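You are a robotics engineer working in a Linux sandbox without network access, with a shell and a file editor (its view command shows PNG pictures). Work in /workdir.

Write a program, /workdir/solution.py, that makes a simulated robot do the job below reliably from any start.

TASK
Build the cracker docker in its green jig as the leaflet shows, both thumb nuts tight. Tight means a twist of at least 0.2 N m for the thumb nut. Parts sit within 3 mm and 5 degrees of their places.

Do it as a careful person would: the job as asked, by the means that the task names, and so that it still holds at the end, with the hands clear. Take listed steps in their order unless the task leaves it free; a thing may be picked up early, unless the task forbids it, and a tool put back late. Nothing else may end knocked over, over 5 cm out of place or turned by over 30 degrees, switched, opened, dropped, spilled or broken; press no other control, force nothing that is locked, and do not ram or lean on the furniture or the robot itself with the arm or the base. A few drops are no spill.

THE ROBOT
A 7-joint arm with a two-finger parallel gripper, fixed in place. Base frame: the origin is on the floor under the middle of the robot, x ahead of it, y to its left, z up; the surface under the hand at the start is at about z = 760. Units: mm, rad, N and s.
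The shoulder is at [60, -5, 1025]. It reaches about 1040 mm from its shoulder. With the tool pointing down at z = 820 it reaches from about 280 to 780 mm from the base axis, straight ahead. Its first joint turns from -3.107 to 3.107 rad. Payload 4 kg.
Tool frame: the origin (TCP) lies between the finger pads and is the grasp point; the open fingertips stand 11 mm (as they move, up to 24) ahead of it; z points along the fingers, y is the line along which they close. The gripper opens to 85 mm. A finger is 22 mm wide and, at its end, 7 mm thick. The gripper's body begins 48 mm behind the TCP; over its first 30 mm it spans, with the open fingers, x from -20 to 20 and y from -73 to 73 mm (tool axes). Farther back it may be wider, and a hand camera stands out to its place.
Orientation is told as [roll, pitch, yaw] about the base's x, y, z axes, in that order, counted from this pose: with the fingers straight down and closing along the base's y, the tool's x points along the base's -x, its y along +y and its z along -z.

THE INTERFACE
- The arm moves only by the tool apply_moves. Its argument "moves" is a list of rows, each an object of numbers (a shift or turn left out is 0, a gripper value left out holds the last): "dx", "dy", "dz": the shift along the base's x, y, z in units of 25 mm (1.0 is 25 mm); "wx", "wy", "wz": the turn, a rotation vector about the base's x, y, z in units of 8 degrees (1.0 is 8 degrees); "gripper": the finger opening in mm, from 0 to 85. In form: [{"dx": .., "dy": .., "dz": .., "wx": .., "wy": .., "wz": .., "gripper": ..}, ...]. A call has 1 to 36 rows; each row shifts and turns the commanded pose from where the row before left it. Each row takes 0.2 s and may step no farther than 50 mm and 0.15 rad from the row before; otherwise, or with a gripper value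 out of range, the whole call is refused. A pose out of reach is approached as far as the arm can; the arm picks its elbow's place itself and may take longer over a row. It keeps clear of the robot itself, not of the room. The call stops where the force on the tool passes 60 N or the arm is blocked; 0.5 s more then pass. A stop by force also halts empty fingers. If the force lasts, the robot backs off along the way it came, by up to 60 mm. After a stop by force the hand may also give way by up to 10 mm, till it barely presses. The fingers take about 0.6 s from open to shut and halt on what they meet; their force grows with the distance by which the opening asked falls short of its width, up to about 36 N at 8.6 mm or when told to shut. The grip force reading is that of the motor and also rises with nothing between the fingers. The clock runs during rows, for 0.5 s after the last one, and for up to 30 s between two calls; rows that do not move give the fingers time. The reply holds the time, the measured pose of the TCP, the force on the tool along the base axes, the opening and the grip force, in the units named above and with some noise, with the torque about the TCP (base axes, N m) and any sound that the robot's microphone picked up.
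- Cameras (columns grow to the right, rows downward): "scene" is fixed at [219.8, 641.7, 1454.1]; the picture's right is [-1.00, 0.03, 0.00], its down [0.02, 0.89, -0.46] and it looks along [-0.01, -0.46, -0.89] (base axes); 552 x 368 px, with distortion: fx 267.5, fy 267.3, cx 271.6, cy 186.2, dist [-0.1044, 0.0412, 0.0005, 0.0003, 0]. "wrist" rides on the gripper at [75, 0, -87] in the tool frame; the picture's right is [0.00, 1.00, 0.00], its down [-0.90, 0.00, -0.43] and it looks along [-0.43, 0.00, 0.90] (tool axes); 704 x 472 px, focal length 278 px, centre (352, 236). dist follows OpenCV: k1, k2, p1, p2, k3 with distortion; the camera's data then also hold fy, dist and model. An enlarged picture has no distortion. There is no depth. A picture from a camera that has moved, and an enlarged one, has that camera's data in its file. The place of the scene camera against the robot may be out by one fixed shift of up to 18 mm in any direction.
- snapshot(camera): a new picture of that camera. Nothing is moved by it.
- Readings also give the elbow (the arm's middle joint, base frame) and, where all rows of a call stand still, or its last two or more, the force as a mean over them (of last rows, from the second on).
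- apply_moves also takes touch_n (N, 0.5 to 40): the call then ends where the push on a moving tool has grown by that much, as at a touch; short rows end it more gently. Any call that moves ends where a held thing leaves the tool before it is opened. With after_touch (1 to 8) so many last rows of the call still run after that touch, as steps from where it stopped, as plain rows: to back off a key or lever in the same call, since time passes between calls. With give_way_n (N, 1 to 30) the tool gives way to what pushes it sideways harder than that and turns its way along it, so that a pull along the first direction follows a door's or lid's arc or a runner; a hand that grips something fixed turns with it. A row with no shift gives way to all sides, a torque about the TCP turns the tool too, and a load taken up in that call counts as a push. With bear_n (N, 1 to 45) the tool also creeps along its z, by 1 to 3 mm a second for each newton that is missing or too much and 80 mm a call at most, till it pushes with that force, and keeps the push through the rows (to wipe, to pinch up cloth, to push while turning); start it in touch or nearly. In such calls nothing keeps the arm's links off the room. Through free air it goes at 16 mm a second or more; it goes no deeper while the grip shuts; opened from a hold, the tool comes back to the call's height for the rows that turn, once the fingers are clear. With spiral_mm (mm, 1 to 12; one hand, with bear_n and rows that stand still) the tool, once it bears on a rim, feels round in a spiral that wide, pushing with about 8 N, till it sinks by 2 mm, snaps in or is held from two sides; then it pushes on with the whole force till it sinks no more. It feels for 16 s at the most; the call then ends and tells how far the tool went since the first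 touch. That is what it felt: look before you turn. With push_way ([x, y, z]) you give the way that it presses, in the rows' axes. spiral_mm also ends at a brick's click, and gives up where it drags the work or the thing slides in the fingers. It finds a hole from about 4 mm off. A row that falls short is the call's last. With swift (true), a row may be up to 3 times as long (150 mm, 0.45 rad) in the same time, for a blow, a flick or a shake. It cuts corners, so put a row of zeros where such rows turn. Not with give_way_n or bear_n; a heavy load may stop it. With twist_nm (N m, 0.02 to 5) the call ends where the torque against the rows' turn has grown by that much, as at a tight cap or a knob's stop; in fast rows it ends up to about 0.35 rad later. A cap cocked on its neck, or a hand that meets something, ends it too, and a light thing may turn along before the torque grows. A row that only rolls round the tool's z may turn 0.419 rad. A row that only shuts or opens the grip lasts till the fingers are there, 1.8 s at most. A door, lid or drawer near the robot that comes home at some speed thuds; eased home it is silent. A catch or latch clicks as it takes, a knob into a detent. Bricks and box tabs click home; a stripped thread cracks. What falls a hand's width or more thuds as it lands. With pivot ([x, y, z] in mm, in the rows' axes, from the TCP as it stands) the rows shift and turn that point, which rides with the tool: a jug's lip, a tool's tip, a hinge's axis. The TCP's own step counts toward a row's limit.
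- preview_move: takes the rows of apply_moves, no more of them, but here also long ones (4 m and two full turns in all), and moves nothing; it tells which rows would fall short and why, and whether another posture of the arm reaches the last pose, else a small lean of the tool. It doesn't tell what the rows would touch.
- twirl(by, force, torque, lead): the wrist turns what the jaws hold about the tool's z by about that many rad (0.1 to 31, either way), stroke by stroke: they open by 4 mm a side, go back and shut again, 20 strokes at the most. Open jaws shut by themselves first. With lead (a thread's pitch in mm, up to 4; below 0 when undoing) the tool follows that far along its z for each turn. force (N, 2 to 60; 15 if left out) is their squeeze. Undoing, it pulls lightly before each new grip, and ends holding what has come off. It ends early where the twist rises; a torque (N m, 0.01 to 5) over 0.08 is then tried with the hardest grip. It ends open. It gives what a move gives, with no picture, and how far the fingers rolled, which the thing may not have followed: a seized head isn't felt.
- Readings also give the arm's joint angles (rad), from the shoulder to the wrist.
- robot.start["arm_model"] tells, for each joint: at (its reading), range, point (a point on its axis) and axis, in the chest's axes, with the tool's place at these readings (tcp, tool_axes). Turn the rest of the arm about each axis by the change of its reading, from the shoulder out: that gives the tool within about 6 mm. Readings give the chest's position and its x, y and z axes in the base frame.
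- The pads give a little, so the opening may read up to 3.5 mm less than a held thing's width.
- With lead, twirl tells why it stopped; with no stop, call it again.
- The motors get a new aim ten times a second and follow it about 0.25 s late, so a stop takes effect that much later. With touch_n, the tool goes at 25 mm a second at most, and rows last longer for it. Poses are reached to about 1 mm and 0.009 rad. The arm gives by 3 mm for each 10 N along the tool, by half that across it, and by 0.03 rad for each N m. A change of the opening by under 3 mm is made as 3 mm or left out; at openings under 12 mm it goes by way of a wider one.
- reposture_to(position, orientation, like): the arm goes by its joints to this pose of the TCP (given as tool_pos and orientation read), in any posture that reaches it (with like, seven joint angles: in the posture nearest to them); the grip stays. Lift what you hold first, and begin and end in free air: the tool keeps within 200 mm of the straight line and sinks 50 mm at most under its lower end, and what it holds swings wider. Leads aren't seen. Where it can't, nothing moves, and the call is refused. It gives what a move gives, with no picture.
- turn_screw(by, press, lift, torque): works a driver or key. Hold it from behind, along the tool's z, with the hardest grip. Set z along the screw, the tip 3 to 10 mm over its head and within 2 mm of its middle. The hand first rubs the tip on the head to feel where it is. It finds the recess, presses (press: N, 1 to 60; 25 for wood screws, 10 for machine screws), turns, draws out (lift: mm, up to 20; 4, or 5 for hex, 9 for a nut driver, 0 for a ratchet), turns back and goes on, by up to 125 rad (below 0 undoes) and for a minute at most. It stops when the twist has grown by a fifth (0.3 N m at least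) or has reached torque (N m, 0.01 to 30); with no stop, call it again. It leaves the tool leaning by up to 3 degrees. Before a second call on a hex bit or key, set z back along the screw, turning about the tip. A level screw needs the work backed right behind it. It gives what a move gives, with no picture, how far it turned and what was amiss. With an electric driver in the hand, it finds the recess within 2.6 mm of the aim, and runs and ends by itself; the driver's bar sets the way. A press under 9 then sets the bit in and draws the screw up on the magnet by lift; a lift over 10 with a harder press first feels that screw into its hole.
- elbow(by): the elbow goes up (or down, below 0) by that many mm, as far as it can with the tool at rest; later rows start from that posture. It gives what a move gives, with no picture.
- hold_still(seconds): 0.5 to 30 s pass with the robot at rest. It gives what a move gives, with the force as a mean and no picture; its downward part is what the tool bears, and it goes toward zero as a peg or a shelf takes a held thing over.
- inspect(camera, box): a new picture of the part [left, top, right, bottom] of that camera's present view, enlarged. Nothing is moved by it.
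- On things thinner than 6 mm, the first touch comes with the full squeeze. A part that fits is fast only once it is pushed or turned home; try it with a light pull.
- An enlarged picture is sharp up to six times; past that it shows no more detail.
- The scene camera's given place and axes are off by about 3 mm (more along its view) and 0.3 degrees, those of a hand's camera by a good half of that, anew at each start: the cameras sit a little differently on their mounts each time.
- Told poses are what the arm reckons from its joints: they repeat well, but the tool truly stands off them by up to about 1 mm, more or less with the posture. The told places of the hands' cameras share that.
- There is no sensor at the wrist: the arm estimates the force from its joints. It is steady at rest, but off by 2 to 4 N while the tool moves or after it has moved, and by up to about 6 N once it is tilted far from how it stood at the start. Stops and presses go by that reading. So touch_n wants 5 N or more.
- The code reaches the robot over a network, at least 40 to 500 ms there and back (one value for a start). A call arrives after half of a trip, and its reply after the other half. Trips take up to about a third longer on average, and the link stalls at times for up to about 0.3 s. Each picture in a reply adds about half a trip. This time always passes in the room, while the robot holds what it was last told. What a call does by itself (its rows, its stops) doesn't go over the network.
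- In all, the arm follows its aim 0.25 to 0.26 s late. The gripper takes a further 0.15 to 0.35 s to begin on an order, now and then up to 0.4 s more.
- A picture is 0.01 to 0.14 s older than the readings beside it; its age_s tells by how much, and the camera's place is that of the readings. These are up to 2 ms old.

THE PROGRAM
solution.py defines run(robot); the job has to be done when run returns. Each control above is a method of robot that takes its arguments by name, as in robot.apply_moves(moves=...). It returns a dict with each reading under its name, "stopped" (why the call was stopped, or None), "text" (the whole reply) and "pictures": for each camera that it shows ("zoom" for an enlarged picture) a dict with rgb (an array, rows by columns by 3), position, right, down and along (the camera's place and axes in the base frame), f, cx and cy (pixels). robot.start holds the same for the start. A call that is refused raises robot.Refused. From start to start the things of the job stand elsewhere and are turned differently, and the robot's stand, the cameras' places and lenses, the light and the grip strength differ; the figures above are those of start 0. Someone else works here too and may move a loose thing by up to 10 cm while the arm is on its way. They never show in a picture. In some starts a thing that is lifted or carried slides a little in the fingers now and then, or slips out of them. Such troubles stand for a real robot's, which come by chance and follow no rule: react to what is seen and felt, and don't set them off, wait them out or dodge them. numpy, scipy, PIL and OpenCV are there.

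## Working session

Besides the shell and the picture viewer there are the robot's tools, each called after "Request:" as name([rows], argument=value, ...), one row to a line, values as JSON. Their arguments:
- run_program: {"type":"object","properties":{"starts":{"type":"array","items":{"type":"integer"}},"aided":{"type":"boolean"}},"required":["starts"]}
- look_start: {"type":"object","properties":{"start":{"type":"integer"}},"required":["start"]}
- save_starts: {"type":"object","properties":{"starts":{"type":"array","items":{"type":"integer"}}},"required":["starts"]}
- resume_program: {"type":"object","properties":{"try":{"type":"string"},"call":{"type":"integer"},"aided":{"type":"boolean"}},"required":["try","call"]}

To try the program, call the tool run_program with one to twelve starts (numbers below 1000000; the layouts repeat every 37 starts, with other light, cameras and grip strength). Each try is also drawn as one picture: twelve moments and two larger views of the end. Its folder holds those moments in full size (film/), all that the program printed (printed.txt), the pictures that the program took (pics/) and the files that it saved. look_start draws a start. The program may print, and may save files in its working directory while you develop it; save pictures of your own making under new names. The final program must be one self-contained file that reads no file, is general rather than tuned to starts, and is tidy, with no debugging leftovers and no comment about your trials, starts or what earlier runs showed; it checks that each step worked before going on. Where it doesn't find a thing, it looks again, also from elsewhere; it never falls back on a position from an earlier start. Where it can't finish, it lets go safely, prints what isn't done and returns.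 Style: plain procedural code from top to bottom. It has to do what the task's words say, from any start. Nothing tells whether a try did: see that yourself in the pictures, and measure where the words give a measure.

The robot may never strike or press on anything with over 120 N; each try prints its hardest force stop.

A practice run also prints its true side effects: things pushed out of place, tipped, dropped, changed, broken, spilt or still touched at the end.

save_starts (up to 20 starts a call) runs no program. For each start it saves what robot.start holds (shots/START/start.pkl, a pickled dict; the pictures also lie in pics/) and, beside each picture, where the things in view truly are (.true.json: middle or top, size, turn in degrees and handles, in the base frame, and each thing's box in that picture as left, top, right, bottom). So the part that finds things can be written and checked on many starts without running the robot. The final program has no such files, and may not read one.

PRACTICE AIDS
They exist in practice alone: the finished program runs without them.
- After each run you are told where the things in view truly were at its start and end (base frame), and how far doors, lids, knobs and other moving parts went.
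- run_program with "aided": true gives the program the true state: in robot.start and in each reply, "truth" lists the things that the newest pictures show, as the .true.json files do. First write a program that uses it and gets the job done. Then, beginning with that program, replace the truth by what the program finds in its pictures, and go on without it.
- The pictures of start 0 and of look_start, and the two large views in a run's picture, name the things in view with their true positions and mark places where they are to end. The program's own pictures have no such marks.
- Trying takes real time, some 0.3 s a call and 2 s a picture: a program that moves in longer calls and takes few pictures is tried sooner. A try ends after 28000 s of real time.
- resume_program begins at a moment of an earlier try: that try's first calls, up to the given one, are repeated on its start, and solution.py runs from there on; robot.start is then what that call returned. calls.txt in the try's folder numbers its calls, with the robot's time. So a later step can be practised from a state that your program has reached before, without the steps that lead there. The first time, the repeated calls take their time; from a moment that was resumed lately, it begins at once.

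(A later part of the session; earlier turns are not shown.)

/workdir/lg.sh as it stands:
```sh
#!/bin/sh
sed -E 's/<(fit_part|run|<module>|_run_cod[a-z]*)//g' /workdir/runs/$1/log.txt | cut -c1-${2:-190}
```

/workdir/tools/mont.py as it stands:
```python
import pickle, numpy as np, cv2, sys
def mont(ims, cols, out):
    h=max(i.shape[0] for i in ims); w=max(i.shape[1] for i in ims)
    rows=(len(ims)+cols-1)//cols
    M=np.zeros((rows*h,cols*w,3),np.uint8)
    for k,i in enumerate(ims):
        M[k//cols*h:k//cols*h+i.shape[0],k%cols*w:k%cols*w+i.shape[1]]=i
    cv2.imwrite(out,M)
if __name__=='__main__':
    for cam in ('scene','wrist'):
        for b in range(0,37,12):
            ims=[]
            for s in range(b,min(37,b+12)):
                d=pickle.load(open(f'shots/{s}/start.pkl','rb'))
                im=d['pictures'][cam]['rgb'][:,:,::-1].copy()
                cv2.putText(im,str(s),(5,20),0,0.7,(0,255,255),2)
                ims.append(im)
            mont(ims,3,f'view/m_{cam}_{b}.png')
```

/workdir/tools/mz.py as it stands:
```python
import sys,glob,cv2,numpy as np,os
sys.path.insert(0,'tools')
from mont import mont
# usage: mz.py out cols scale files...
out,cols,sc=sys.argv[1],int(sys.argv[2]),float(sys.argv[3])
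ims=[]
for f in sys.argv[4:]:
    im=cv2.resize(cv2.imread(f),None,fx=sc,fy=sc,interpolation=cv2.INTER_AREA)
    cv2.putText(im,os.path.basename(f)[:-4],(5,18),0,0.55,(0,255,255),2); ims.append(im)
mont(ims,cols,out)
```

Request:
run_program(starts=[1,3,4,6,7,8,10,11,12,15,17,18])

```text
start 1: the program ran to its end; ended at 728 s after 394 calls; force stops 0; side effects: none; picture: runs/018_start1/film.png
truly, at the start (base frame, mm): docker jig middle [396.0, 382.0, 770.0], turned -45.0 degrees; docker frame middle [598.0, 257.0, 839.0], turned -43.0 degrees; guide wheel middle [17.0, 644.0, 778.0], turned -50.0 degrees; pin drum middle [70.0, 581.0, 774.0], turned -50.0 degrees; fluted wheel middle [123.0, 518.0, 778.0], turned -50.0 degrees; pin drum middle [176.0, 456.0, 774.0], turned -50.0 degrees; fluted wheel middle [149.0, 648.0, 778.0], turned -50.0 degrees; pin drum middle [96.0, 711.0, 774.0], turned -50.0 degrees; fluted wheel middle [524.0, 210.0, 778.0], turned -43.0 degrees; pin drum middle [202.0, 586.0, 774.0], turned -50.0 degrees; guide wheel middle [255.0, 523.0, 778.0], turned -50.0 degrees; spacer sleeve middle [462.0, 158.0, 789.0], turned -43.0 degrees; spacer sleeve middle [509.0, 114.0, 789.0], turned -43.0 degrees; docker handle middle [632.0, 109.0, 779.0], turned -43.0 degrees; cheek plate middle [715.0, 148.0, 776.0], turned -43.0 degrees; thumb nut middle [564.0, 63.0, 771.0], turned -43.0 degrees
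truly, at the end (base frame, mm): docker jig middle [396.0, 382.0, 770.0], turned -45.0 degrees; docker frame middle [394.0, 385.0, 849.0], turned -45.0 degrees; guide wheel middle [375.0, 405.0, 785.0], turned 139.0 degrees; pin drum middle [375.0, 404.0, 859.0], turned -146.0 degrees; fluted wheel middle [375.0, 404.0, 844.0], turned 140.0 degrees; pin drum middle [375.0, 404.0, 889.0], turned -132.0 degrees; fluted wheel middle [375.0, 404.0, 814.0], turned -139.0 degrees; pin drum middle [374.0, 404.0, 800.0], turned 158.0 degrees; fluted wheel middle [375.0, 404.0, 874.0], turned -155.0 degrees; pin drum middle [375.0, 404.0, 829.0], turned 147.0 degrees; guide wheel middle [375.0, 404.0, 904.0], turned -123.0 degrees; spacer sleeve middle [417.0, 361.0, 886.0], turned 69.0 degrees; spacer sleeve middle [416.0, 362.0, 805.0], turned 70.0 degrees; docker handle middle [454.0, 324.0, 843.0], turned -45.0 degrees; cheek plate middle [393.0, 385.0, 914.0], turned -45.0 degrees; thumb nut middle [375.0, 404.0, 931.0], turned -133.0 degrees
The docker is built and both thumb nuts are tight.

start 3: the program ran to its end; ended at 581 s after 314 calls; force stops 0; side effects: none; picture: runs/018_start3/film.png
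truly, at the start (base frame, mm): docker jig middle [381.0, 271.0, 770.0], turned 73.0 degrees; docker frame middle [583.0, 198.0, 839.0], turned -45.0 degrees; guide wheel middle [55.0, 517.0, 778.0], turned -46.0 degrees; pin drum middle [113.0, 458.0, 774.0], turned -46.0 degrees; fluted wheel middle [170.0, 400.0, 778.0], turned -46.0 degrees; pin drum middle [228.0, 341.0, 774.0], turned -46.0 degrees; fluted wheel middle [187.0, 531.0, 778.0], turned -46.0 degrees; pin drum middle [130.0, 589.0, 774.0], turned -46.0 degrees; fluted wheel middle [507.0, 154.0, 778.0], turned -45.0 degrees; pin drum middle [245.0, 472.0, 774.0], turned -46.0 degrees; guide wheel middle [302.0, 414.0, 778.0], turned -46.0 degrees; spacer sleeve middle [443.0, 104.0, 789.0], turned -45.0 degrees; spacer sleeve middle [489.0, 58.0, 789.0], turned -45.0 degrees; docker handle middle [612.0, 49.0, 779.0], turned -45.0 degrees; cheek plate middle [696.0, 85.0, 776.0], turned -45.0 degrees; thumb nut middle [542.0, 5.0, 771.0], turned -45.0 degrees
truly, at the end (base frame, mm): docker jig middle [381.0, 271.0, 770.0], turned 73.0 degrees; docker frame middle [381.0, 269.0, 849.0], turned 73.0 degrees; guide wheel middle [372.0, 243.0, 785.0], turned -88.0 degrees; pin drum middle [373.0, 242.0, 859.0], turned 4.0 degrees; fluted wheel middle [372.0, 243.0, 874.0], turned -88.0 degrees; pin drum middle [373.0, 243.0, 889.0], turned 24.0 degrees; fluted wheel middle [373.0, 243.0, 814.0], turned -69.0 degrees; pin drum middle [373.0, 243.0, 800.0], turned 5.0 degrees; fluted wheel middle [373.0, 243.0, 844.0], turned -12.0 degrees; pin drum middle [373.0, 243.0, 829.0], turned 20.0 degrees; guide wheel middle [373.0, 243.0, 904.0], turned 7.0 degrees; spacer sleeve middle [391.0, 300.0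, 805.0], turned 23.0 degrees; docker handle middle [406.0, 351.0, 857.0], turned 73.0 degrees; cheek plate middle [696.0, 85.0, 776.0], turned -45.0 degrees; thumb nut middle [542.0, 5.0, 771.0], turned -45.0 degrees; thumb nut middle [592.0, -44.0, 771.0], turned -45.0 degrees
Not done, as the handle isn't seen in its place: handle, sleeve, cheek plate, thumb nut, thumb nut

start 4: the program ran to its end; ended at 686 s after 385 calls; force stops 0; side effects: none; picture: runs/018_start4/film.png
truly, at the start (base frame, mm): docker jig middle [421.0, 301.0, 770.0], turned -98.0 degrees; docker frame middle [618.0, 233.0, 839.0], turned -45.0 degrees; guide wheel middle [53.0, 610.0, 778.0], turned -47.0 degrees; pin drum middle [109.0, 550.0, 774.0], turned -47.0 degrees; fluted wheel middle [165.0, 490.0, 778.0], turned -47.0 degrees; pin drum middle [221.0, 430.0, 774.0], turned -47.0 degrees; fluted wheel middle [185.0, 621.0, 778.0], turned -47.0 degrees; pin drum middle [130.0, 681.0, 774.0], turned -47.0 degrees; fluted wheel middle [542.0, 189.0, 778.0], turned -45.0 degrees; pin drum middle [241.0, 561.0, 774.0], turned -47.0 degrees; guide wheel middle [297.0, 501.0, 778.0], turned -47.0 degrees; spacer sleeve middle [479.0, 139.0, 789.0], turned -45.0 degrees; spacer sleeve middle [525.0, 93.0, 789.0], turned -45.0 degrees; docker handle middle [647.0, 84.0, 779.0], turned -45.0 degrees; cheek plate middle [731.0, 120.0, 776.0], turned -45.0 degrees; thumb nut middle [578.0, 40.0, 771.0], turned -45.0 degrees
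truly, at the end (base frame, mm): docker jig middle [421.0, 301.0, 770.0], turned -98.0 degrees; docker frame middle [421.0, 304.0, 849.0], turned -98.0 degrees; guide wheel middle [425.0, 331.0, 785.0], turned -179.0 degrees; pin drum middle [425.0, 331.0, 859.0], turned -170.0 degrees; fluted wheel middle [425.0, 331.0, 874.0], turned -163.0 degrees; pin drum middle [425.0, 331.0, 889.0], turned -154.0 degrees; fluted wheel middle [424.0, 331.0, 814.0], turned -163.0 degrees; pin drum middle [425.0, 331.0, 800.0], turned 134.0 degrees; fluted wheel middle [424.0, 331.0, 844.0], turned 175.0 degrees; guide wheel middle [425.0, 331.0, 904.0], turned -149.0 degrees; spacer sleeve middle [417.0, 271.0, 886.0], turned 17.0 degrees; spacer sleeve middle [417.0, 271.0, 805.0], turned 11.0 degrees; docker handle middle [410.0, 219.0, 843.0], turned -98.0 degrees; cheek plate middle [421.0, 304.0, 914.0], turned -98.0 degrees; thumb nut middle [425.0, 331.0, 931.0], turned -141.0 degrees; thumb nut middle [417.0, 272.0, 931.0], turned -130.0 degrees
The docker is built and both thumb nuts are tight.

start 6: the program ran to its end; ended at 722 s after 394 calls; force stops 0; side effects: none; picture: runs/018_start6/film.png
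truly, at the start (base frame, mm): docker jig middle [431.0, 417.0, 770.0], turned -45.0 degrees; docker frame middle [618.0, 304.0, 839.0], turned -45.0 degrees; guide wheel middle [43.0, 658.0, 778.0], turned -37.0 degrees; pin drum middle [109.0, 608.0, 774.0], turned -37.0 degrees; fluted wheel middle [174.0, 559.0, 778.0], turned -37.0 degrees; pin drum middle [239.0, 509.0, 774.0], turned -37.0 degrees; fluted wheel middle [172.0, 691.0, 778.0], turned -37.0 degrees; pin drum middle [106.0, 741.0, 774.0], turned -37.0 degrees; fluted wheel middle [542.0, 260.0, 778.0], turned -45.0 degrees; pin drum middle [237.0, 642.0, 774.0], turned -37.0 degrees; guide wheel middle [302.0, 592.0, 778.0], turned -37.0 degrees; spacer sleeve middle [479.0, 210.0, 789.0], turned -45.0 degrees; spacer sleeve middle [525.0, 164.0, 789.0], turned -45.0 degrees; docker handle middle [647.0, 155.0, 779.0], turned -45.0 degrees; cheek plate middle [731.0, 191.0, 776.0], turned -45.0 degrees; thumb nut middle [578.0, 111.0, 771.0], turned -45.0 degrees
truly, at the end (base frame, mm): docker jig middle [431.0, 417.0, 770.0], turned -45.0 degrees; docker frame middle [429.0, 419.0, 849.0], turned -45.0 degrees; guide wheel middle [410.0, 438.0, 785.0], turned 170.0 degrees; pin drum middle [410.0, 439.0, 859.0], turned -126.0 degrees; fluted wheel middle [410.0, 438.0, 844.0], turned -121.0 degrees; pin drum middle [410.0, 439.0, 889.0], turned 168.0 degrees; fluted wheel middle [410.0, 438.0, 814.0], turned -144.0 degrees; pin drum middle [410.0, 439.0, 800.0], turned -169.0 degrees; fluted wheel middle [410.0, 438.0, 874.0], turned -158.0 degrees; pin drum middle [410.0, 439.0, 829.0], turned -178.0 degrees; guide wheel middle [410.0, 439.0, 904.0], turned -111.0 degrees; spacer sleeve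 middle [453.0, 396.0, 886.0], turned -112.0 degrees; docker handle middle [490.0, 358.0, 843.0], turned -45.0 degrees; cheek plate middle [429.0, 419.0, 914.0], turned -45.0 degrees; thumb nut middle [453.0, 396.0, 931.0], turned -142.0 degrees; thumb nut middle [410.0, 439.0, 931.0], turned -136.0 degrees
The docker is built and both thumb nuts are tight.

start 7: the program ran to its end; ended at 762 s after 390 calls; force stops 0; side effects: none; picture: runs/018_start7/film.png
truly, at the start (base frame, mm): docker jig middle [305.0, 426.0, 770.0], turned -57.0 degrees; docker frame middle [512.0, 340.0, 839.0], turned -45.0 degrees; guide wheel middle [-40.0, 665.0, 778.0], turned -39.0 degrees; pin drum middle [24.0, 614.0, 774.0], turned -39.0 degrees; fluted wheel middle [88.0, 563.0, 778.0], turned -39.0 degrees; pin drum middle [152.0, 512.0, 774.0], turned -39.0 degrees; fluted wheel middle [89.0, 696.0, 778.0], turned -39.0 degrees; pin drum middle [25.0, 747.0, 774.0], turned -39.0 degrees; fluted wheel middle [436.0, 295.0, 778.0], turned -45.0 degrees; pin drum middle [153.0, 644.0, 774.0], turned -39.0 degrees; guide wheel middle [217.0, 593.0, 778.0], turned -39.0 degrees; spacer sleeve middle [373.0, 246.0, 789.0], turned -45.0 degrees; spacer sleeve middle [419.0, 200.0, 789.0], turned -45.0 degrees; docker handle middle [541.0, 190.0, 779.0], turned -45.0 degrees; cheek plate middle [625.0, 227.0, 776.0], turned -45.0 degrees; thumb nut middle [472.0, 147.0, 771.0], turned -45.0 degrees
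truly, at the end (base frame, mm): docker jig middle [305.0, 426.0, 770.0], turned -57.0 degrees; docker frame middle [303.0, 429.0, 849.0], turned -57.0 degrees; guide wheel middle [289.0, 451.0, 785.0], turned -176.0 degrees; pin drum middle [288.0, 451.0, 859.0], turned 130.0 degrees; fluted wheel middle [288.0, 451.0, 844.0], turned -143.0 degrees; pin drum middle [288.0, 451.0, 889.0], turned -136.0 degrees; fluted wheel middle [288.0, 451.0, 814.0], turned 157.0 degrees; pin drum middle [289.0, 451.0, 800.0], turned 171.0 degrees; fluted wheel middle [288.0, 451.0, 874.0], turned 139.0 degrees; pin drum middle [288.0, 451.0, 829.0], turned -136.0 degrees; guide wheel middle [288.0, 451.0, 904.0], turned -130.0 degrees; spacer sleeve middle [322.0, 401.0, 886.0], turned 50.0 degrees; spacer sleeve middle [321.0, 401.0, 805.0], turned 55.0 degrees; docker handle middle [350.0, 356.0, 843.0], turned -57.0 degrees; cheek plate middle [303.0, 428.0, 914.0], turned -57.0 degrees; thumb nut middle [322.0, 401.0, 931.0], turned -144.0 degrees
The docker is built and both thumb nuts are tight.

start 8: the program ran to its end; ended at 716 s after 408 calls; force stops 0; side effects: none; picture: runs/018_start8/film.png
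truly, at the start (base frame, mm): docker jig middle [431.0, 417.0, 770.0], turned -45.0 degrees; docker frame middle [618.0, 304.0, 839.0], turned -45.0 degrees; guide wheel middle [50.0, 688.0, 778.0], turned -51.0 degrees; pin drum middle [101.0, 624.0, 774.0], turned -51.0 degrees; fluted wheel middle [153.0, 560.0, 778.0], turned -51.0 degrees; pin drum middle [204.0, 496.0, 774.0], turned -51.0 degrees; fluted wheel middle [182.0, 689.0, 778.0], turned -51.0 degrees; pin drum middle [131.0, 753.0, 774.0], turned -51.0 degrees; fluted wheel middle [542.0, 260.0, 778.0], turned -45.0 degrees; pin drum middle [234.0, 625.0, 774.0], turned -51.0 degrees; guide wheel middle [285.0, 561.0, 778.0], turned -51.0 degrees; spacer sleeve middle [479.0, 210.0, 789.0], turned -45.0 degrees; spacer sleeve middle [525.0, 164.0, 789.0], turned -45.0 degrees; docker handle middle [647.0, 155.0, 779.0], turned -45.0 degrees; cheek plate middle [731.0, 191.0, 776.0], turned -45.0 degrees; thumb nut middle [578.0, 111.0, 771.0], turned -45.0 degrees
truly, at the end (base frame, mm): docker jig middle [431.0, 417.0, 770.0], turned -45.0 degrees; docker frame middle [429.0, 420.0, 849.0], turned -45.0 degrees; guide wheel middle [410.0, 440.0, 785.0], turned 154.0 degrees; pin drum middle [409.0, 440.0, 859.0], turned -143.0 degrees; fluted wheel middle [409.0, 440.0, 844.0], turned 136.0 degrees; pin drum middle [410.0, 440.0, 889.0], turned -130.0 degrees; fluted wheel middle [410.0, 440.0, 814.0], turned -153.0 degrees; pin drum middle [409.0, 440.0, 800.0], turned 178.0 degrees; fluted wheel middle [410.0, 440.0, 874.0], turned -157.0 degrees; pin drum middle [410.0, 440.0, 829.0], turned 149.0 degrees; guide wheel middle [410.0, 440.0, 904.0], turned -123.0 degrees; spacer sleeve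 middle [452.0, 397.0, 805.0], turned 61.0 degrees; spacer sleeve middle [452.0, 397.0, 886.0], turned 70.0 degrees; docker handle middle [490.0, 360.0, 843.0], turned -45.0 degrees; cheek plate middle [429.0, 421.0, 914.0], turned -45.0 degrees; thumb nut middle [452.0, 397.0, 931.0], turned -145.0 degrees
The docker is built and both thumb nuts are tight.

start 10: the program ran to its end; ended at 729 s after 430 calls; force stops 0; side effects: none; picture: runs/018_start10/film.png
truly, at the start (base frame, mm): docker jig middle [356.0, 419.0, 770.0], turned 27.0 degrees; docker frame middle [590.0, 333.0, 839.0], turned -44.0 degrees; guide wheel middle [5.0, 678.0, 778.0], turned -44.0 degrees; pin drum middle [64.0, 621.0, 774.0], turned -44.0 degrees; fluted wheel middle [123.0, 563.0, 778.0], turned -44.0 degrees; pin drum middle [181.0, 506.0, 774.0], turned -44.0 degrees; fluted wheel middle [137.0, 695.0, 778.0], turned -44.0 degrees; pin drum middle [78.0, 752.0, 774.0], turned -44.0 degrees; fluted wheel middle [515.0, 287.0, 778.0], turned -44.0 degrees; pin drum middle [195.0, 638.0, 774.0], turned -44.0 degrees; guide wheel middle [254.0, 580.0, 778.0], turned -44.0 degrees; spacer sleeve middle [453.0, 236.0, 789.0], turned -44.0 degrees; spacer sleeve middle [500.0, 191.0, 789.0], turned -44.0 degrees; docker handle middle [623.0, 185.0, 779.0], turned -44.0 degrees; cheek plate middle [706.0, 223.0, 776.0], turned -44.0 degrees; thumb nut middle [554.0, 139.0, 771.0], turned -44.0 degrees
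truly, at the end (base frame, mm): docker jig middle [356.0, 419.0, 770.0], turned 27.0 degrees; docker frame middle [353.0, 418.0, 849.0], turned 27.0 degrees; guide wheel middle [328.0, 405.0, 785.0], turned -137.0 degrees; pin drum middle [328.0, 406.0, 859.0], turned -67.0 degrees; fluted wheel middle [328.0, 406.0, 844.0], turned -142.0 degrees; pin drum middle [329.0, 405.0, 889.0], turned -135.0 degrees; fluted wheel middle [328.0, 405.0, 814.0], turned -117.0 degrees; pin drum middle [328.0, 406.0, 800.0], turned -107.0 degrees; fluted wheel middle [328.0, 406.0, 874.0], turned -88.0 degrees; pin drum middle [328.0, 406.0, 829.0], turned -136.0 degrees; guide wheel middle [328.0, 405.0, 904.0], turned -47.0 degrees; spacer sleeve middle [382.0, 433.0, 805.0], turned -38.0 degrees; spacer sleeve middle [382.0, 433.0, 886.0], turned -43.0 degrees; docker handle middle [429.0, 456.0, 843.0], turned 27.0 degrees; cheek plate middle [352.0, 418.0, 914.0], turned 27.0 degrees; thumb nut middle [329.0, 405.0, 931.0], turned -138.0 degrees
The docker is built and both thumb nuts are tight.

start 11: the program ran to its end; ended at 662 s after 396 calls; force stops 0; side effects: none; picture: runs/018_start11/film.png
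truly, at the start (base frame, mm): docker jig middle [502.0, 346.0, 770.0], turned -45.0 degrees; docker frame middle [687.0, 240.0, 839.0], turned -46.0 degrees; guide wheel middle [120.0, 587.0, 778.0], turned -38.0 degrees; pin drum middle [185.0, 536.0, 774.0], turned -38.0 degrees; fluted wheel middle [249.0, 486.0, 778.0], turned -38.0 degrees; pin drum middle [314.0, 436.0, 774.0], turned -38.0 degrees; fluted wheel middle [249.0, 619.0, 778.0], turned -38.0 degrees; pin drum middle [184.0, 669.0, 774.0], turned -38.0 degrees; fluted wheel middle [610.0, 197.0, 778.0], turned -46.0 degrees; pin drum middle [313.0, 568.0, 774.0], turned -38.0 degrees; guide wheel middle [378.0, 518.0, 778.0], turned -38.0 degrees; spacer sleeve middle [546.0, 149.0, 789.0], turned -46.0 degrees; spacer sleeve middle [591.0, 102.0, 789.0], turned -46.0 degrees; docker handle middle [713.0, 90.0, 779.0], turned -46.0 degrees; cheek plate middle [798.0, 125.0, 776.0], turned -46.0 degrees; thumb nut middle [643.0, 48.0, 771.0], turned -46.0 degrees
truly, at the end (base frame, mm): docker jig middle [502.0, 346.0, 770.0], turned -45.0 degrees; docker frame middle [500.0, 349.0, 849.0], turned -45.0 degrees; guide wheel middle [481.0, 369.0, 904.0], turned -126.0 degrees; pin drum middle [481.0, 369.0, 859.0], turned -118.0 degrees; fluted wheel middle [481.0, 369.0, 874.0], turned -111.0 degrees; pin drum middle [481.0, 369.0, 889.0], turned -102.0 degrees; fluted wheel middle [481.0, 369.0, 814.0], turned -116.0 degrees; pin drum middle [481.0, 369.0, 800.0], turned -119.0 degrees; fluted wheel middle [481.0, 369.0, 844.0], turned -151.0 degrees; pin drum middle [481.0, 368.0, 829.0], turned -109.0 degrees; guide wheel middle [481.0, 368.0, 785.0], turned -102.0 degrees; spacer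 sleeve middle [524.0, 326.0, 886.0], turned -105.0 degrees; spacer sleeve middle [524.0, 327.0, 805.0], turned -106.0 degrees; docker handle middle [561.0, 289.0, 843.0], turned -45.0 degrees; cheek plate middle [500.0, 349.0, 914.0], turned -46.0 degrees; thumb nut middle [481.0, 369.0, 931.0], turned -144.0 degrees
The docker is built and both thumb nuts are tight.

start 12: the program ran to its end; ended at 792 s after 396 calls; force stops 0; side effects: none; picture: runs/018_start12/film.png
truly, at the start (base frame, mm): docker jig middle [385.0, 316.0, 770.0], turned 59.0 degrees; docker frame middle [588.0, 264.0, 839.0], turned -44.0 degrees; guide wheel middle [89.0, 587.0, 778.0], turned -48.0 degrees; pin drum middle [145.0, 526.0, 774.0], turned -48.0 degrees; fluted wheel middle [200.0, 466.0, 778.0], turned -48.0 degrees; pin drum middle [255.0, 405.0, 774.0], turned -48.0 degrees; fluted wheel middle [222.0, 596.0, 778.0], turned -48.0 degrees; pin drum middle [166.0, 657.0, 774.0], turned -48.0 degrees; fluted wheel middle [513.0, 218.0, 778.0], turned -44.0 degrees; pin drum middle [277.0, 535.0, 774.0], turned -48.0 degrees; guide wheel middle [332.0, 475.0, 778.0], turned -48.0 degrees; spacer sleeve middle [450.0, 168.0, 789.0], turned -44.0 degrees; spacer sleeve middle [497.0, 123.0, 789.0], turned -44.0 degrees; docker handle middle [619.0, 115.0, 779.0], turned -44.0 degrees; cheek plate middle [703.0, 152.0, 776.0], turned -44.0 degrees; thumb nut middle [551.0, 70.0, 771.0], turned -44.0 degrees
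truly, at the end (base frame, mm): docker jig middle [385.0, 316.0, 770.0], turned 59.0 degrees; docker frame middle [383.0, 314.0, 849.0], turned 59.0 degrees; guide wheel middle [369.0, 291.0, 785.0], turned 6.0 degrees; pin drum middle [369.0, 291.0, 859.0], turned -8.0 degrees; fluted wheel middle [369.0, 291.0, 874.0], turned -1.0 degrees; pin drum middle [368.0, 291.0, 889.0], turned 6.0 degrees; fluted wheel middle [368.0, 291.0, 814.0], turned -3.0 degrees; pin drum middle [369.0, 290.0, 800.0], turned -30.0 degrees; fluted wheel middle [369.0, 291.0, 844.0], turned -36.0 degrees; pin drum middle [368.0, 290.0, 829.0], turned 6.0 degrees; guide wheel middle [368.0, 291.0, 904.0], turned 10.0 degrees; spacer sleeve middle [400.0, 341.0, 805.0], turned -1.0 degrees; spacer sleeve middle [400.0, 342.0, 886.0], turned 0.0 degrees; docker handle middle [428.0, 387.0, 843.0], turned 59.0 degrees; cheek plate middle [383.0, 314.0, 914.0], turned 59.0 degrees; thumb nut middle [369.0, 291.0, 931.0], turned -140.0 degrees
The docker is built and both thumb nuts are tight.

start 15: the program ran to its end; ended at 952 s after 407 calls; force stops 0; side effects: none; picture: runs/018_start15/film.png
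truly, at the start (base frame, mm): docker jig middle [431.0, 347.0, 770.0], turned -45.0 degrees; docker frame middle [618.0, 234.0, 839.0], turned -45.0 degrees; guide wheel middle [69.0, 597.0, 778.0], turned -51.0 degrees; pin drum middle [121.0, 533.0, 774.0], turned -51.0 degrees; fluted wheel middle [172.0, 469.0, 778.0], turned -51.0 degrees; pin drum middle [224.0, 405.0, 774.0], turned -51.0 degrees; fluted wheel middle [201.0, 598.0, 778.0], turned -51.0 degrees; pin drum middle [150.0, 662.0, 774.0], turned -51.0 degrees; fluted wheel middle [542.0, 189.0, 778.0], turned -45.0 degrees; pin drum middle [253.0, 534.0, 774.0], turned -51.0 degrees; guide wheel middle [305.0, 471.0, 778.0], turned -51.0 degrees; spacer sleeve middle [479.0, 139.0, 789.0], turned -45.0 degrees; spacer sleeve middle [525.0, 94.0, 789.0], turned -45.0 degrees; docker handle middle [647.0, 84.0, 779.0], turned -45.0 degrees; cheek plate middle [731.0, 120.0, 776.0], turned -45.0 degrees; thumb nut middle [578.0, 41.0, 771.0], turned -45.0 degrees
truly, at the end (base frame, mm): docker jig middle [431.0, 347.0, 770.0], turned -45.0 degrees; docker frame middle [429.0, 349.0, 849.0], turned -46.0 degrees; guide wheel middle [410.0, 368.0, 785.0], turned -153.0 degrees; pin drum middle [410.0, 368.0, 859.0], turned 136.0 degrees; fluted wheel middle [410.0, 368.0, 874.0], turned -134.0 degrees; pin drum middle [410.0, 368.0, 889.0], turned -119.0 degrees; fluted wheel middle [410.0, 368.0, 814.0], turned -133.0 degrees; pin drum middle [410.0, 368.0, 800.0], turned -153.0 degrees; fluted wheel middle [410.0, 368.0, 844.0], turned -152.0 degrees; pin drum middle [410.0, 368.0, 829.0], turned -126.0 degrees; guide wheel middle [410.0, 369.0, 904.0], turned -119.0 degrees; spacer sleeve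 middle [452.0, 325.0, 885.0], turned -113.0 degrees; spacer sleeve middle [451.0, 325.0, 805.0], turned -115.0 degrees; docker handle middle [489.0, 287.0, 843.0], turned -46.0 degrees; cheek plate middle [429.0, 349.0, 914.0], turned -46.0 degrees; thumb nut middle [452.0, 325.0, 931.0], turned -125.0 degrees
The docker is built and both thumb nuts are tight.

start 17: the program ran to its end; ended at 812 s after 390 calls; force stops 0; side effects: none; picture: runs/018_start17/film.png
truly, at the start (base frame, mm): docker jig middle [423.0, 348.0, 770.0], turned 59.0 degrees; docker frame middle [670.0, 262.0, 839.0], turned -48.0 degrees; guide wheel middle [70.0, 658.0, 778.0], turned -44.0 degrees; pin drum middle [129.0, 601.0, 774.0], turned -44.0 degrees; fluted wheel middle [188.0, 544.0, 778.0], turned -44.0 degrees; pin drum middle [247.0, 487.0, 774.0], turned -44.0 degrees; fluted wheel middle [201.0, 676.0, 778.0], turned -44.0 degrees; pin drum middle [142.0, 733.0, 774.0], turned -44.0 degrees; fluted wheel middle [592.0, 222.0, 778.0], turned -48.0 degrees; pin drum middle [260.0, 619.0, 774.0], turned -44.0 degrees; guide wheel middle [319.0, 562.0, 778.0], turned -44.0 degrees; spacer sleeve middle [526.0, 176.0, 789.0], turned -48.0 degrees; spacer sleeve middle [570.0, 127.0, 789.0], turned -48.0 degrees; docker handle middle [691.0, 112.0, 779.0], turned -48.0 degrees; cheek plate middle [777.0, 143.0, 776.0], turned -48.0 degrees; thumb nut middle [620.0, 72.0, 771.0], turned -48.0 degrees
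truly, at the end (base frame, mm): docker jig middle [423.0, 348.0, 770.0], turned 58.0 degrees; docker frame middle [421.0, 345.0, 849.0], turned 59.0 degrees; guide wheel middle [407.0, 322.0, 785.0], turned -91.0 degrees; pin drum middle [406.0, 322.0, 859.0], turned -9.0 degrees; fluted wheel middle [406.0, 322.0, 874.0], turned -81.0 degrees; pin drum middle [407.0, 322.0, 889.0], turned 7.0 degrees; fluted wheel middle [407.0, 322.0, 814.0], turned -64.0 degrees; pin drum middle [406.0, 322.0, 800.0], turned -50.0 degrees; fluted wheel middle [407.0, 322.0, 844.0], turned -30.0 degrees; pin drum middle [406.0, 322.0, 829.0], turned 3.0 degrees; guide wheel middle [407.0, 322.0, 904.0], turned 8.0 degrees; spacer sleeve middle [438.0, 374.0, 886.0], turned -13.0 degrees; spacer sleeve middle [438.0, 374.0, 805.0], turned -17.0 degrees; docker handle middle [465.0, 419.0, 843.0], turned 59.0 degrees; cheek plate middle [420.0, 345.0, 914.0], turned 59.0 degrees; thumb nut middle [438.0, 373.0, 931.0], turned -143.0 degrees
The docker is built and both thumb nuts are tight.

start 18: the program ran to its end; ended at 696 s after 404 calls; force stops 0; side effects: none; picture: runs/018_start18/film.png
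truly, at the start (base frame, mm): docker jig middle [366.0, 349.0, 770.0], turned -47.0 degrees; docker frame middle [591.0, 266.0, 839.0], turned -45.0 degrees; guide wheel middle [37.0, 628.0, 778.0], turned -47.0 degrees; pin drum middle [93.0, 568.0, 774.0], turned -47.0 degrees; fluted wheel middle [148.0, 508.0, 778.0], turned -47.0 degrees; pin drum middle [204.0, 447.0, 774.0], turned -47.0 degrees; fluted wheel middle [169.0, 639.0, 778.0], turned -47.0 degrees; pin drum middle [114.0, 699.0, 774.0], turned -47.0 degrees; fluted wheel middle [515.0, 221.0, 778.0], turned -45.0 degrees; pin drum middle [225.0, 578.0, 774.0], turned -47.0 degrees; guide wheel middle [280.0, 518.0, 778.0], turned -47.0 degrees; spacer sleeve middle [452.0, 172.0, 789.0], turned -45.0 degrees; spacer sleeve middle [498.0, 126.0, 789.0], turned -45.0 degrees; docker handle middle [620.0, 117.0, 779.0], turned -45.0 degrees; cheek plate middle [704.0, 153.0, 776.0], turned -45.0 degrees; thumb nut middle [551.0, 73.0, 771.0], turned -45.0 degrees
truly, at the end (base frame, mm): docker jig middle [366.0, 349.0, 770.0], turned -47.0 degrees; docker frame middle [364.0, 351.0, 849.0], turned -47.0 degrees; guide wheel middle [346.0, 371.0, 785.0], turned 132.0 degrees; pin drum middle [346.0, 372.0, 859.0], turned -142.0 degrees; fluted wheel middle [346.0, 371.0, 844.0], turned -134.0 degrees; pin drum middle [346.0, 371.0, 889.0], turned -125.0 degrees; fluted wheel middle [346.0, 371.0, 814.0], turned -134.0 degrees; pin drum middle [346.0, 371.0, 800.0], turned 161.0 degrees; fluted wheel middle [346.0, 371.0, 874.0], turned -178.0 degrees; pin drum middle [346.0, 371.0, 829.0], turned -128.0 degrees; guide wheel middle [346.0, 371.0, 904.0], turned -121.0 degrees; spacer sleeve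 middle [388.0, 327.0, 886.0], turned 72.0 degrees; docker handle middle [423.0, 289.0, 843.0], turned -47.0 degrees; cheek plate middle [364.0, 351.0, 914.0], turned -47.0 degrees; thumb nut middle [387.0, 327.0, 931.0], turned -137.0 degrees; thumb nut middle [346.0, 371.0, 931.0], turned -121.0 degrees
The docker is built and both thumb nuts are tight.
```

```bash
cd /workdir; for d in runs/018*; do r=$(basename $d); echo "== $r $(./lg.sh $r | grep -c TOUCH) touches"; ./lg.sh $r 230 | grep -E "!|failed|False" | grep -v -E "TOUCH|it sank" | cut -c1-170; done; python tools/st.py 018 | sed -n '/^$/,$p'
```

```text
== 018_start1 1 touches
== 018_start10 8 touches
 600.6   ! ['stopped in row 6: the held thing left the tool; the commande'] [703.8 225.6 831.3] op 2.0 F [-0.2, 1.8, 1.1]
 600.6   pick_up False op 2.0 q [0.421, 1.009, -0.154, 0.991, 0.527, 1.091, -1.496] elbow z 1249.9
== 018_start11 0 touches
 133.1   pick_up False op 85.2 q [1.73, 0.646, 0.433, 1.375, -0.093, 0.675, -0.347] elbow z 1358.9
== 018_start12 8 touches
 349.5   move failed [366.2 286.7 870.4] err [-7.7 -2.1 -5.2] [0.419, 0.38, -0.079, 2.286, -1.218, 0.367, 1.997] F [1.9, -0.9, 0.7]
== 018_start15 7 touches
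== 018_start17 0 touches
== 018_start18 0 touches
 497.1   pick_up False op 85.3 q [0.405, 0.616, 0.227, 1.251, -0.138, 1.288, -0.965] elbow z 1367.8
== 018_start3 3 touches
 411.1   move failed [370.  235.5 900.1] err [-5.2 -2.2 -3.2] [0.337, 0.33, 0.113, 2.203, -0.915, 0.716, 2.108] F [0.5, 0.4, -0.9]
== 018_start4 1 touches
== 018_start6 0 touches
 114.7   ! ["stopped in row 13: the arm was blocked (arm near the robot's"] [186.7 555.7 965.3] op 54.2 F [-3.5, -0.2, -0.5]
 114.7   bring_over False op 54.2 q [1.681, 0.475, 0.176, 1.66, 0.494, 0.717, -1.211] elbow z 1398.8
== 018_start7 4 touches
  91.8   ! ['None'] [299.6 425.7 899.4] op 71.6 F [8.7, -7.8, 12.0]
  96.4   move failed [299.8 425.4 914.4] err [-7.2  4.1 -6.6] [1.234, 0.456, 0.126, 1.773, 0.084, 0.744, -0.59] F [1.6, -0.4, -0.9]
 338.5   move failed [285.3 454.5 871.5] err [-1.9 -2.4 -4.5] [1.447, 0.885, 0.229, 1.218, 0.222, 1.398, -2.335] F [-0.2, -0.8, -2.8]
== 018_start8 2 touches
 666.9   ! ['stopped in row 6: the held thing left the tool; the commande'] [578.  111.3 830.1] op 0.0 F [0.4, 0.3, 0.2]
 666.9   pick_up False op 0.0 q [0.279, 0.74, 0.112, 1.508, -0.091, 0.899, 0.072] elbow z 1334.9

018_start10 293.1 89 fluted wheel 0.73 [ 0.2 -0.4 -0. ] [-0.1 -3.1 -0. ]
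018_start11 69.3 44 frame 0.67 [ 0.3 -1.  -2.8] [-0.1 -0.1 -0.1]
018_start12 171.1 55 pin drum 0.41 [-1.2  2.8 -0.2] [ 0.   0.1 -0. ]
018_start12 171.1 56 pin drum 0.81 [  0.   -1.7 -12.1] [-0.  -7.6 -0. ]
018_start12 315.3 71 fluted wheel 0.72 [-0.1 -3.2  1.3] [-0.  -1.4 -0. ]
018_start12 468.1 86 pin drum 0.84 [-0.2 -2.  -1.3] [-0.  -0.4 -0. ]
018_start17 99.0 50 frame 0.68 [-0.8 -0.2 -2.5] [-0.2 -0.1 -0. ]
018_start18 597.6 121 cheek plate 0.97 [-2.9  4.  -2.1] [-0.   1.  -0.2]
018_start3 520.3 101 sleeve 0.89 [-0.7 -2.1 -0.9] [-0.2 -0.4 -0. ]
018_start8 286.1 74 fluted wheel 0.73 [-1.7  1.4  0.3] [ 0.   0.1 -0. ]
018_start8 598.2 114 cheek plate 0.94 [-2.6  2.3 -2.2] [ 0.   1.1 -0. ]
```

```bash
cd /workdir && ./lg.sh 018_start3 170 | awk '$1>525'; echo; ./lg.sh 018_start7 170 | awk '$1>70 && $1<102'; echo;  ./lg.sh 018_start6 250 | awk '$1>90 && $1<135'; echo; ./lg.sh 018_start10 170 | awk '$1>585 && $1<645'; R=runs/018_start3; python tools/mz.py view/a.png 2 0.8 $R/m10[5-9].jpg $R/m11*.jpg
```

```text
 525.1   lower 198.0 got 198.1 mouth [-0.1  0.4 -0. ] F [1.5, -1.0, 1.4] op 22.0
 526.7   lower 183.0 got 182.5 mouth [-0.2 -0.8 -0. ] F [2.0, -0.4, 0.7] op 22.0
 531.2   lower 96.7 got 96.1 mouth [ 0.   0.3 -0. ] F [0.2, -3.9, 1.4] op 22.0
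 536.8   m102 is_seated sleeve 0.75 [392.1 299.9 830.2] d [ 0.9  0.7 -0.2] rot [-0.1  0.4  0. ]
 536.8 STEP 11 ('handle', 30.0, 80) [575.6  86.6 794. ] lean 0 turn 0 side 1 heading 0 real 1273
 545.7   m103 examine<look_again<pick_up handle 0.94 [574.4  85.2 793.3] d [-1.1 -1.4 -0.7] rot [0.  0.  0.2]
 550.8   m104 examine<look_again<pick_up handle 0.89 [574.8  85.2 793.9] d [ 0.1  0.3 -0.1] rot [-0.   0.  -0.2]
 555.4   pick_up True op 30.1 q [0.84, 1.182, 1.539, 1.548, -1.187, 1.548, -0.084] elbow z 1177.7
 562.6   m105 measure_site<bring_over studs 0.92 [382.5 271.1 925.6] d [0.1 0.5 0.1] rot [-0.  -0.  -0.1]
 562.6   m106 measure_held<bring_over handle 0.82 [340.6 261.4 980.6] d [-0.2 -0.8  0.1] rot [0.1 0.3 0.6]
 565.9   bring_over True op 30.1 q [1.538, 0.74, 1.449, 1.63, -0.749, 1.445, 1.246] elbow z 1330.8
 567.3   lower 178.0 got 178.2 mouth [-1.2  0.6 -0. ] F [1.5, -1.4, 0.2] op 30.1
 569.0   lower 163.0 got 162.3 mouth [ 0.   0.1 -0. ] F [0.9, 0.1, 0.9] op 30.1
 572.7   lower 94.2 got 94.4 mouth [ 0.9  0.1 -0. ] F [2.3, -0.6, 1.4] op 30.1
 578.2   m107 is_seated handle 0.75 [391.1 296.4 862.9] d [-0.3 -3.3  2.4] rot [ 0.3 -0.3  0.6]

  70.9   bring_over True op 71.6 q [1.22, 0.44, 0.141, 1.758, 0.072, 0.771, -0.553] elbow z 1405.0
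  72.3   lower 9 got 8.7 mouth [-0.1  0.5 -0. ] F [1.2, 0.6, -2.9] op 71.6
  73.5   ! ['stopped in row 3: TOUCH; the commanded pose now lies on the '] [303.7 425.8 901.6] op 71.6 F [0.5, 0.6, -3.3]
  73.5   lower -1.0 got 3.9 mouth [-0.2  0.5  0. ] F [0.5, 0.6, -3.3] op 71.6
  91.8   ! ['None'] [299.6 425.7 899.4] op 71.6 F [8.7, -7.8, 12.0]
  91.8   lower -1.0 got 1.7 mouth [1.7 1.5 0. ] F [8.7, -7.8, 12.0] op 71.6
  96.4   move failed [299.8 425.4 914.4] err [-7.2  4.1 -6.6] [1.234, 0.456, 0.126, 1.773, 0.084, 0.744, -0.59] F [1.6, -0.4, -0.9]
  98.6   m044 is_seated frame 0.79 [303.7 425.3 779.8] d [-1.3 -0.2  0.4] rot [-0.1 -0.   0. ]
  98.6 STEP 1 ('guide wheel', -30.0, 10) [-39.2 665.9 783. ] lean 30 turn 0 side -1 heading 78 real 212

  98.2   m054 examine<look_again<pick_up guide wheel 0.87 [ 43.2 657.2 782.5] d [ 0.1 -1.6 -0.5] rot [-0. -0.  0.]
 103.2   m055 examine<look_again<pick_up guide wheel 0.87 [ 43.1 657.  782.8] d [-0.2 -0.2 -0.2] rot [-0. -0.  0.]
 108.4   pick_up True op 54.2 q [1.251, 0.791, -0.379, 1.597, 0.079, 0.316, 0.419] elbow z 1322.0
 114.7   ! ["stopped in row 13: the arm was blocked (arm near the robot's"] [186.7 555.7 965.3] op 54.2 F [-3.5, -0.2, -0.5]
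 114.7   bring_over False op 54.2 q [1.681, 0.475, 0.176, 1.66, 0.494, 0.717, -1.211] elbow z 1398.8
 118.6   m056 measure_site<bring_over studs 0.93 [430.9 416.6 925.3] d [ 0.3 -0.4  0.2] rot [-0.   0.  -0.2]
 118.6   m057 measure_held<bring_over guide wheel 0.84 [347.  446.7 960.2] d [0.7 0.2 0.2] rot [ 0.1  0.5 -0. ]
 122.0   bring_over True op 54.2 q [1.393, 0.824, 0.471, 1.101, 0.187, 1.415, -1.866] elbow z 1309.0
 123.5   lower 158.0 got 158.2 mouth [-0.6 -0.1 -0. ] F [-2.2, 0.2, 2.6] op 54.2
 125.1   lower 143.0 got 142.6 mouth [ 0.1 -0.4 -0. ] F [-2.3, 0.5, 1.2] op 54.2
 130.2   lower 37.9 got 37.7 mouth [-0.  -0.5 -0. ] F [-2.6, 0.4, 2.3] op 54.2

 592.4   m126 examine<look_again<pick_up cheek plate 0.97 [707.9 220.7 779.1] d [ 1.  -1.8  0.1] rot [-0.  0.  0.]
 596.9   m127 examine<look_again<pick_up cheek plate 0.96 [707.9 220.7 778.9] d [ 0.1 -0.  -0.1] rot [-0.  0.  0.]
 600.6   ! ['stopped in row 6: the held thing left the tool; the commande'] [703.8 225.6 831.3] op 2.0 F [-0.2, 1.8, 1.1]
 600.6   pick_up False op 2.0 q [0.421, 1.009, -0.154, 0.991, 0.527, 1.091, -1.496] elbow z 1249.9
 608.3   m128 examine<scan cheek plate 0.98 [707.4 221.9 777.1] d [-0.5  0.5 -1.9] rot [ 0.  -0.  -1.2]
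 608.3 STEP 13 ('cheek plate', 0.0, 136.5) [707.6 221.9 779. ] lean 20 turn 0 side -1 heading 0 real 1447
 617.8   m129 examine<look_again<pick_up cheek plate 0.97 [707.6 221.5 778.6] d [ 0.  -0.4 -0.4] rot [-0.   0.   0.1]
 622.3   m130 examine<look_again<pick_up cheek plate 0.97 [707.7 221.6 778.7] d [ 0.1  0.2 -0.3] rot [0. 0. 0.]
 627.1   pick_up True op 38.4 q [0.426, 0.986, -0.14, 0.977, 0.501, 1.119, -1.468] elbow z 1257.8
 633.3   m131 measure_site<bring_over studs 0.86 [355.4 419.3 925. ] d [0.1 0.2 0.1] rot [ 0. -0.  0.]
 633.3   m132 measure_held<bring_over cheek plate 0.93 [328.8 362.5 955.6] d [ 0.7 -0.3 -0.6] rot [-0.   0.  -0.1]
 636.2   bring_over True op 38.4 q [0.686, 0.422, -0.552, 1.752, 0.606, 0.834, -1.056] elbow z 1410.0
 637.5   lower 154.0 got 154.2 mouth [-0.1 -0.5 -0. ] F [0.4, 1.9, 1.2] op 38.4
 639.2   ! ['stopped in row 5: TOUCH; the commanded pose now lies on the '] [349.1 416.1 932.2] op 38.4 F [-1.3, 1.8, 4.0]
 639.2   lower 135.5 got 136.4 mouth [-0.5  0.5 -0. ] F [-1.3, 1.8, 4.0] op 38.4
 644.1   m133 is_seated cheek plate 0.92 [355.1 419.6 916.6] d [-0.3  0.3  0.1] rot [ 0.  -0.  -0.2]
 644.1 STEP 14 ('thumb nut', -30.0, 151.5) [553. 141. 779.] lean 0 turn 159 side 1 heading 16 real 1501[ WARN:0@0.032] global loadsave.cpp:275 findDecoder imread_('runs/018_start3/m11*.jpg'): can't open/read file: check file path/integrity
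Traceback (most recent call last):
  File "/workdir/tools/mz.py", line 8, in <module>
    im=cv2.resize(cv2.imread(f),None,fx=sc,fy=sc,interpolation=cv2.INTER_AREA)
cv2.error: OpenCV(4.12.0) /io/opencv/modules/imgproc/src/resize.cpp:4208: error: (-215:Assertion failed) !ssize.empty() in function 'resize'
```

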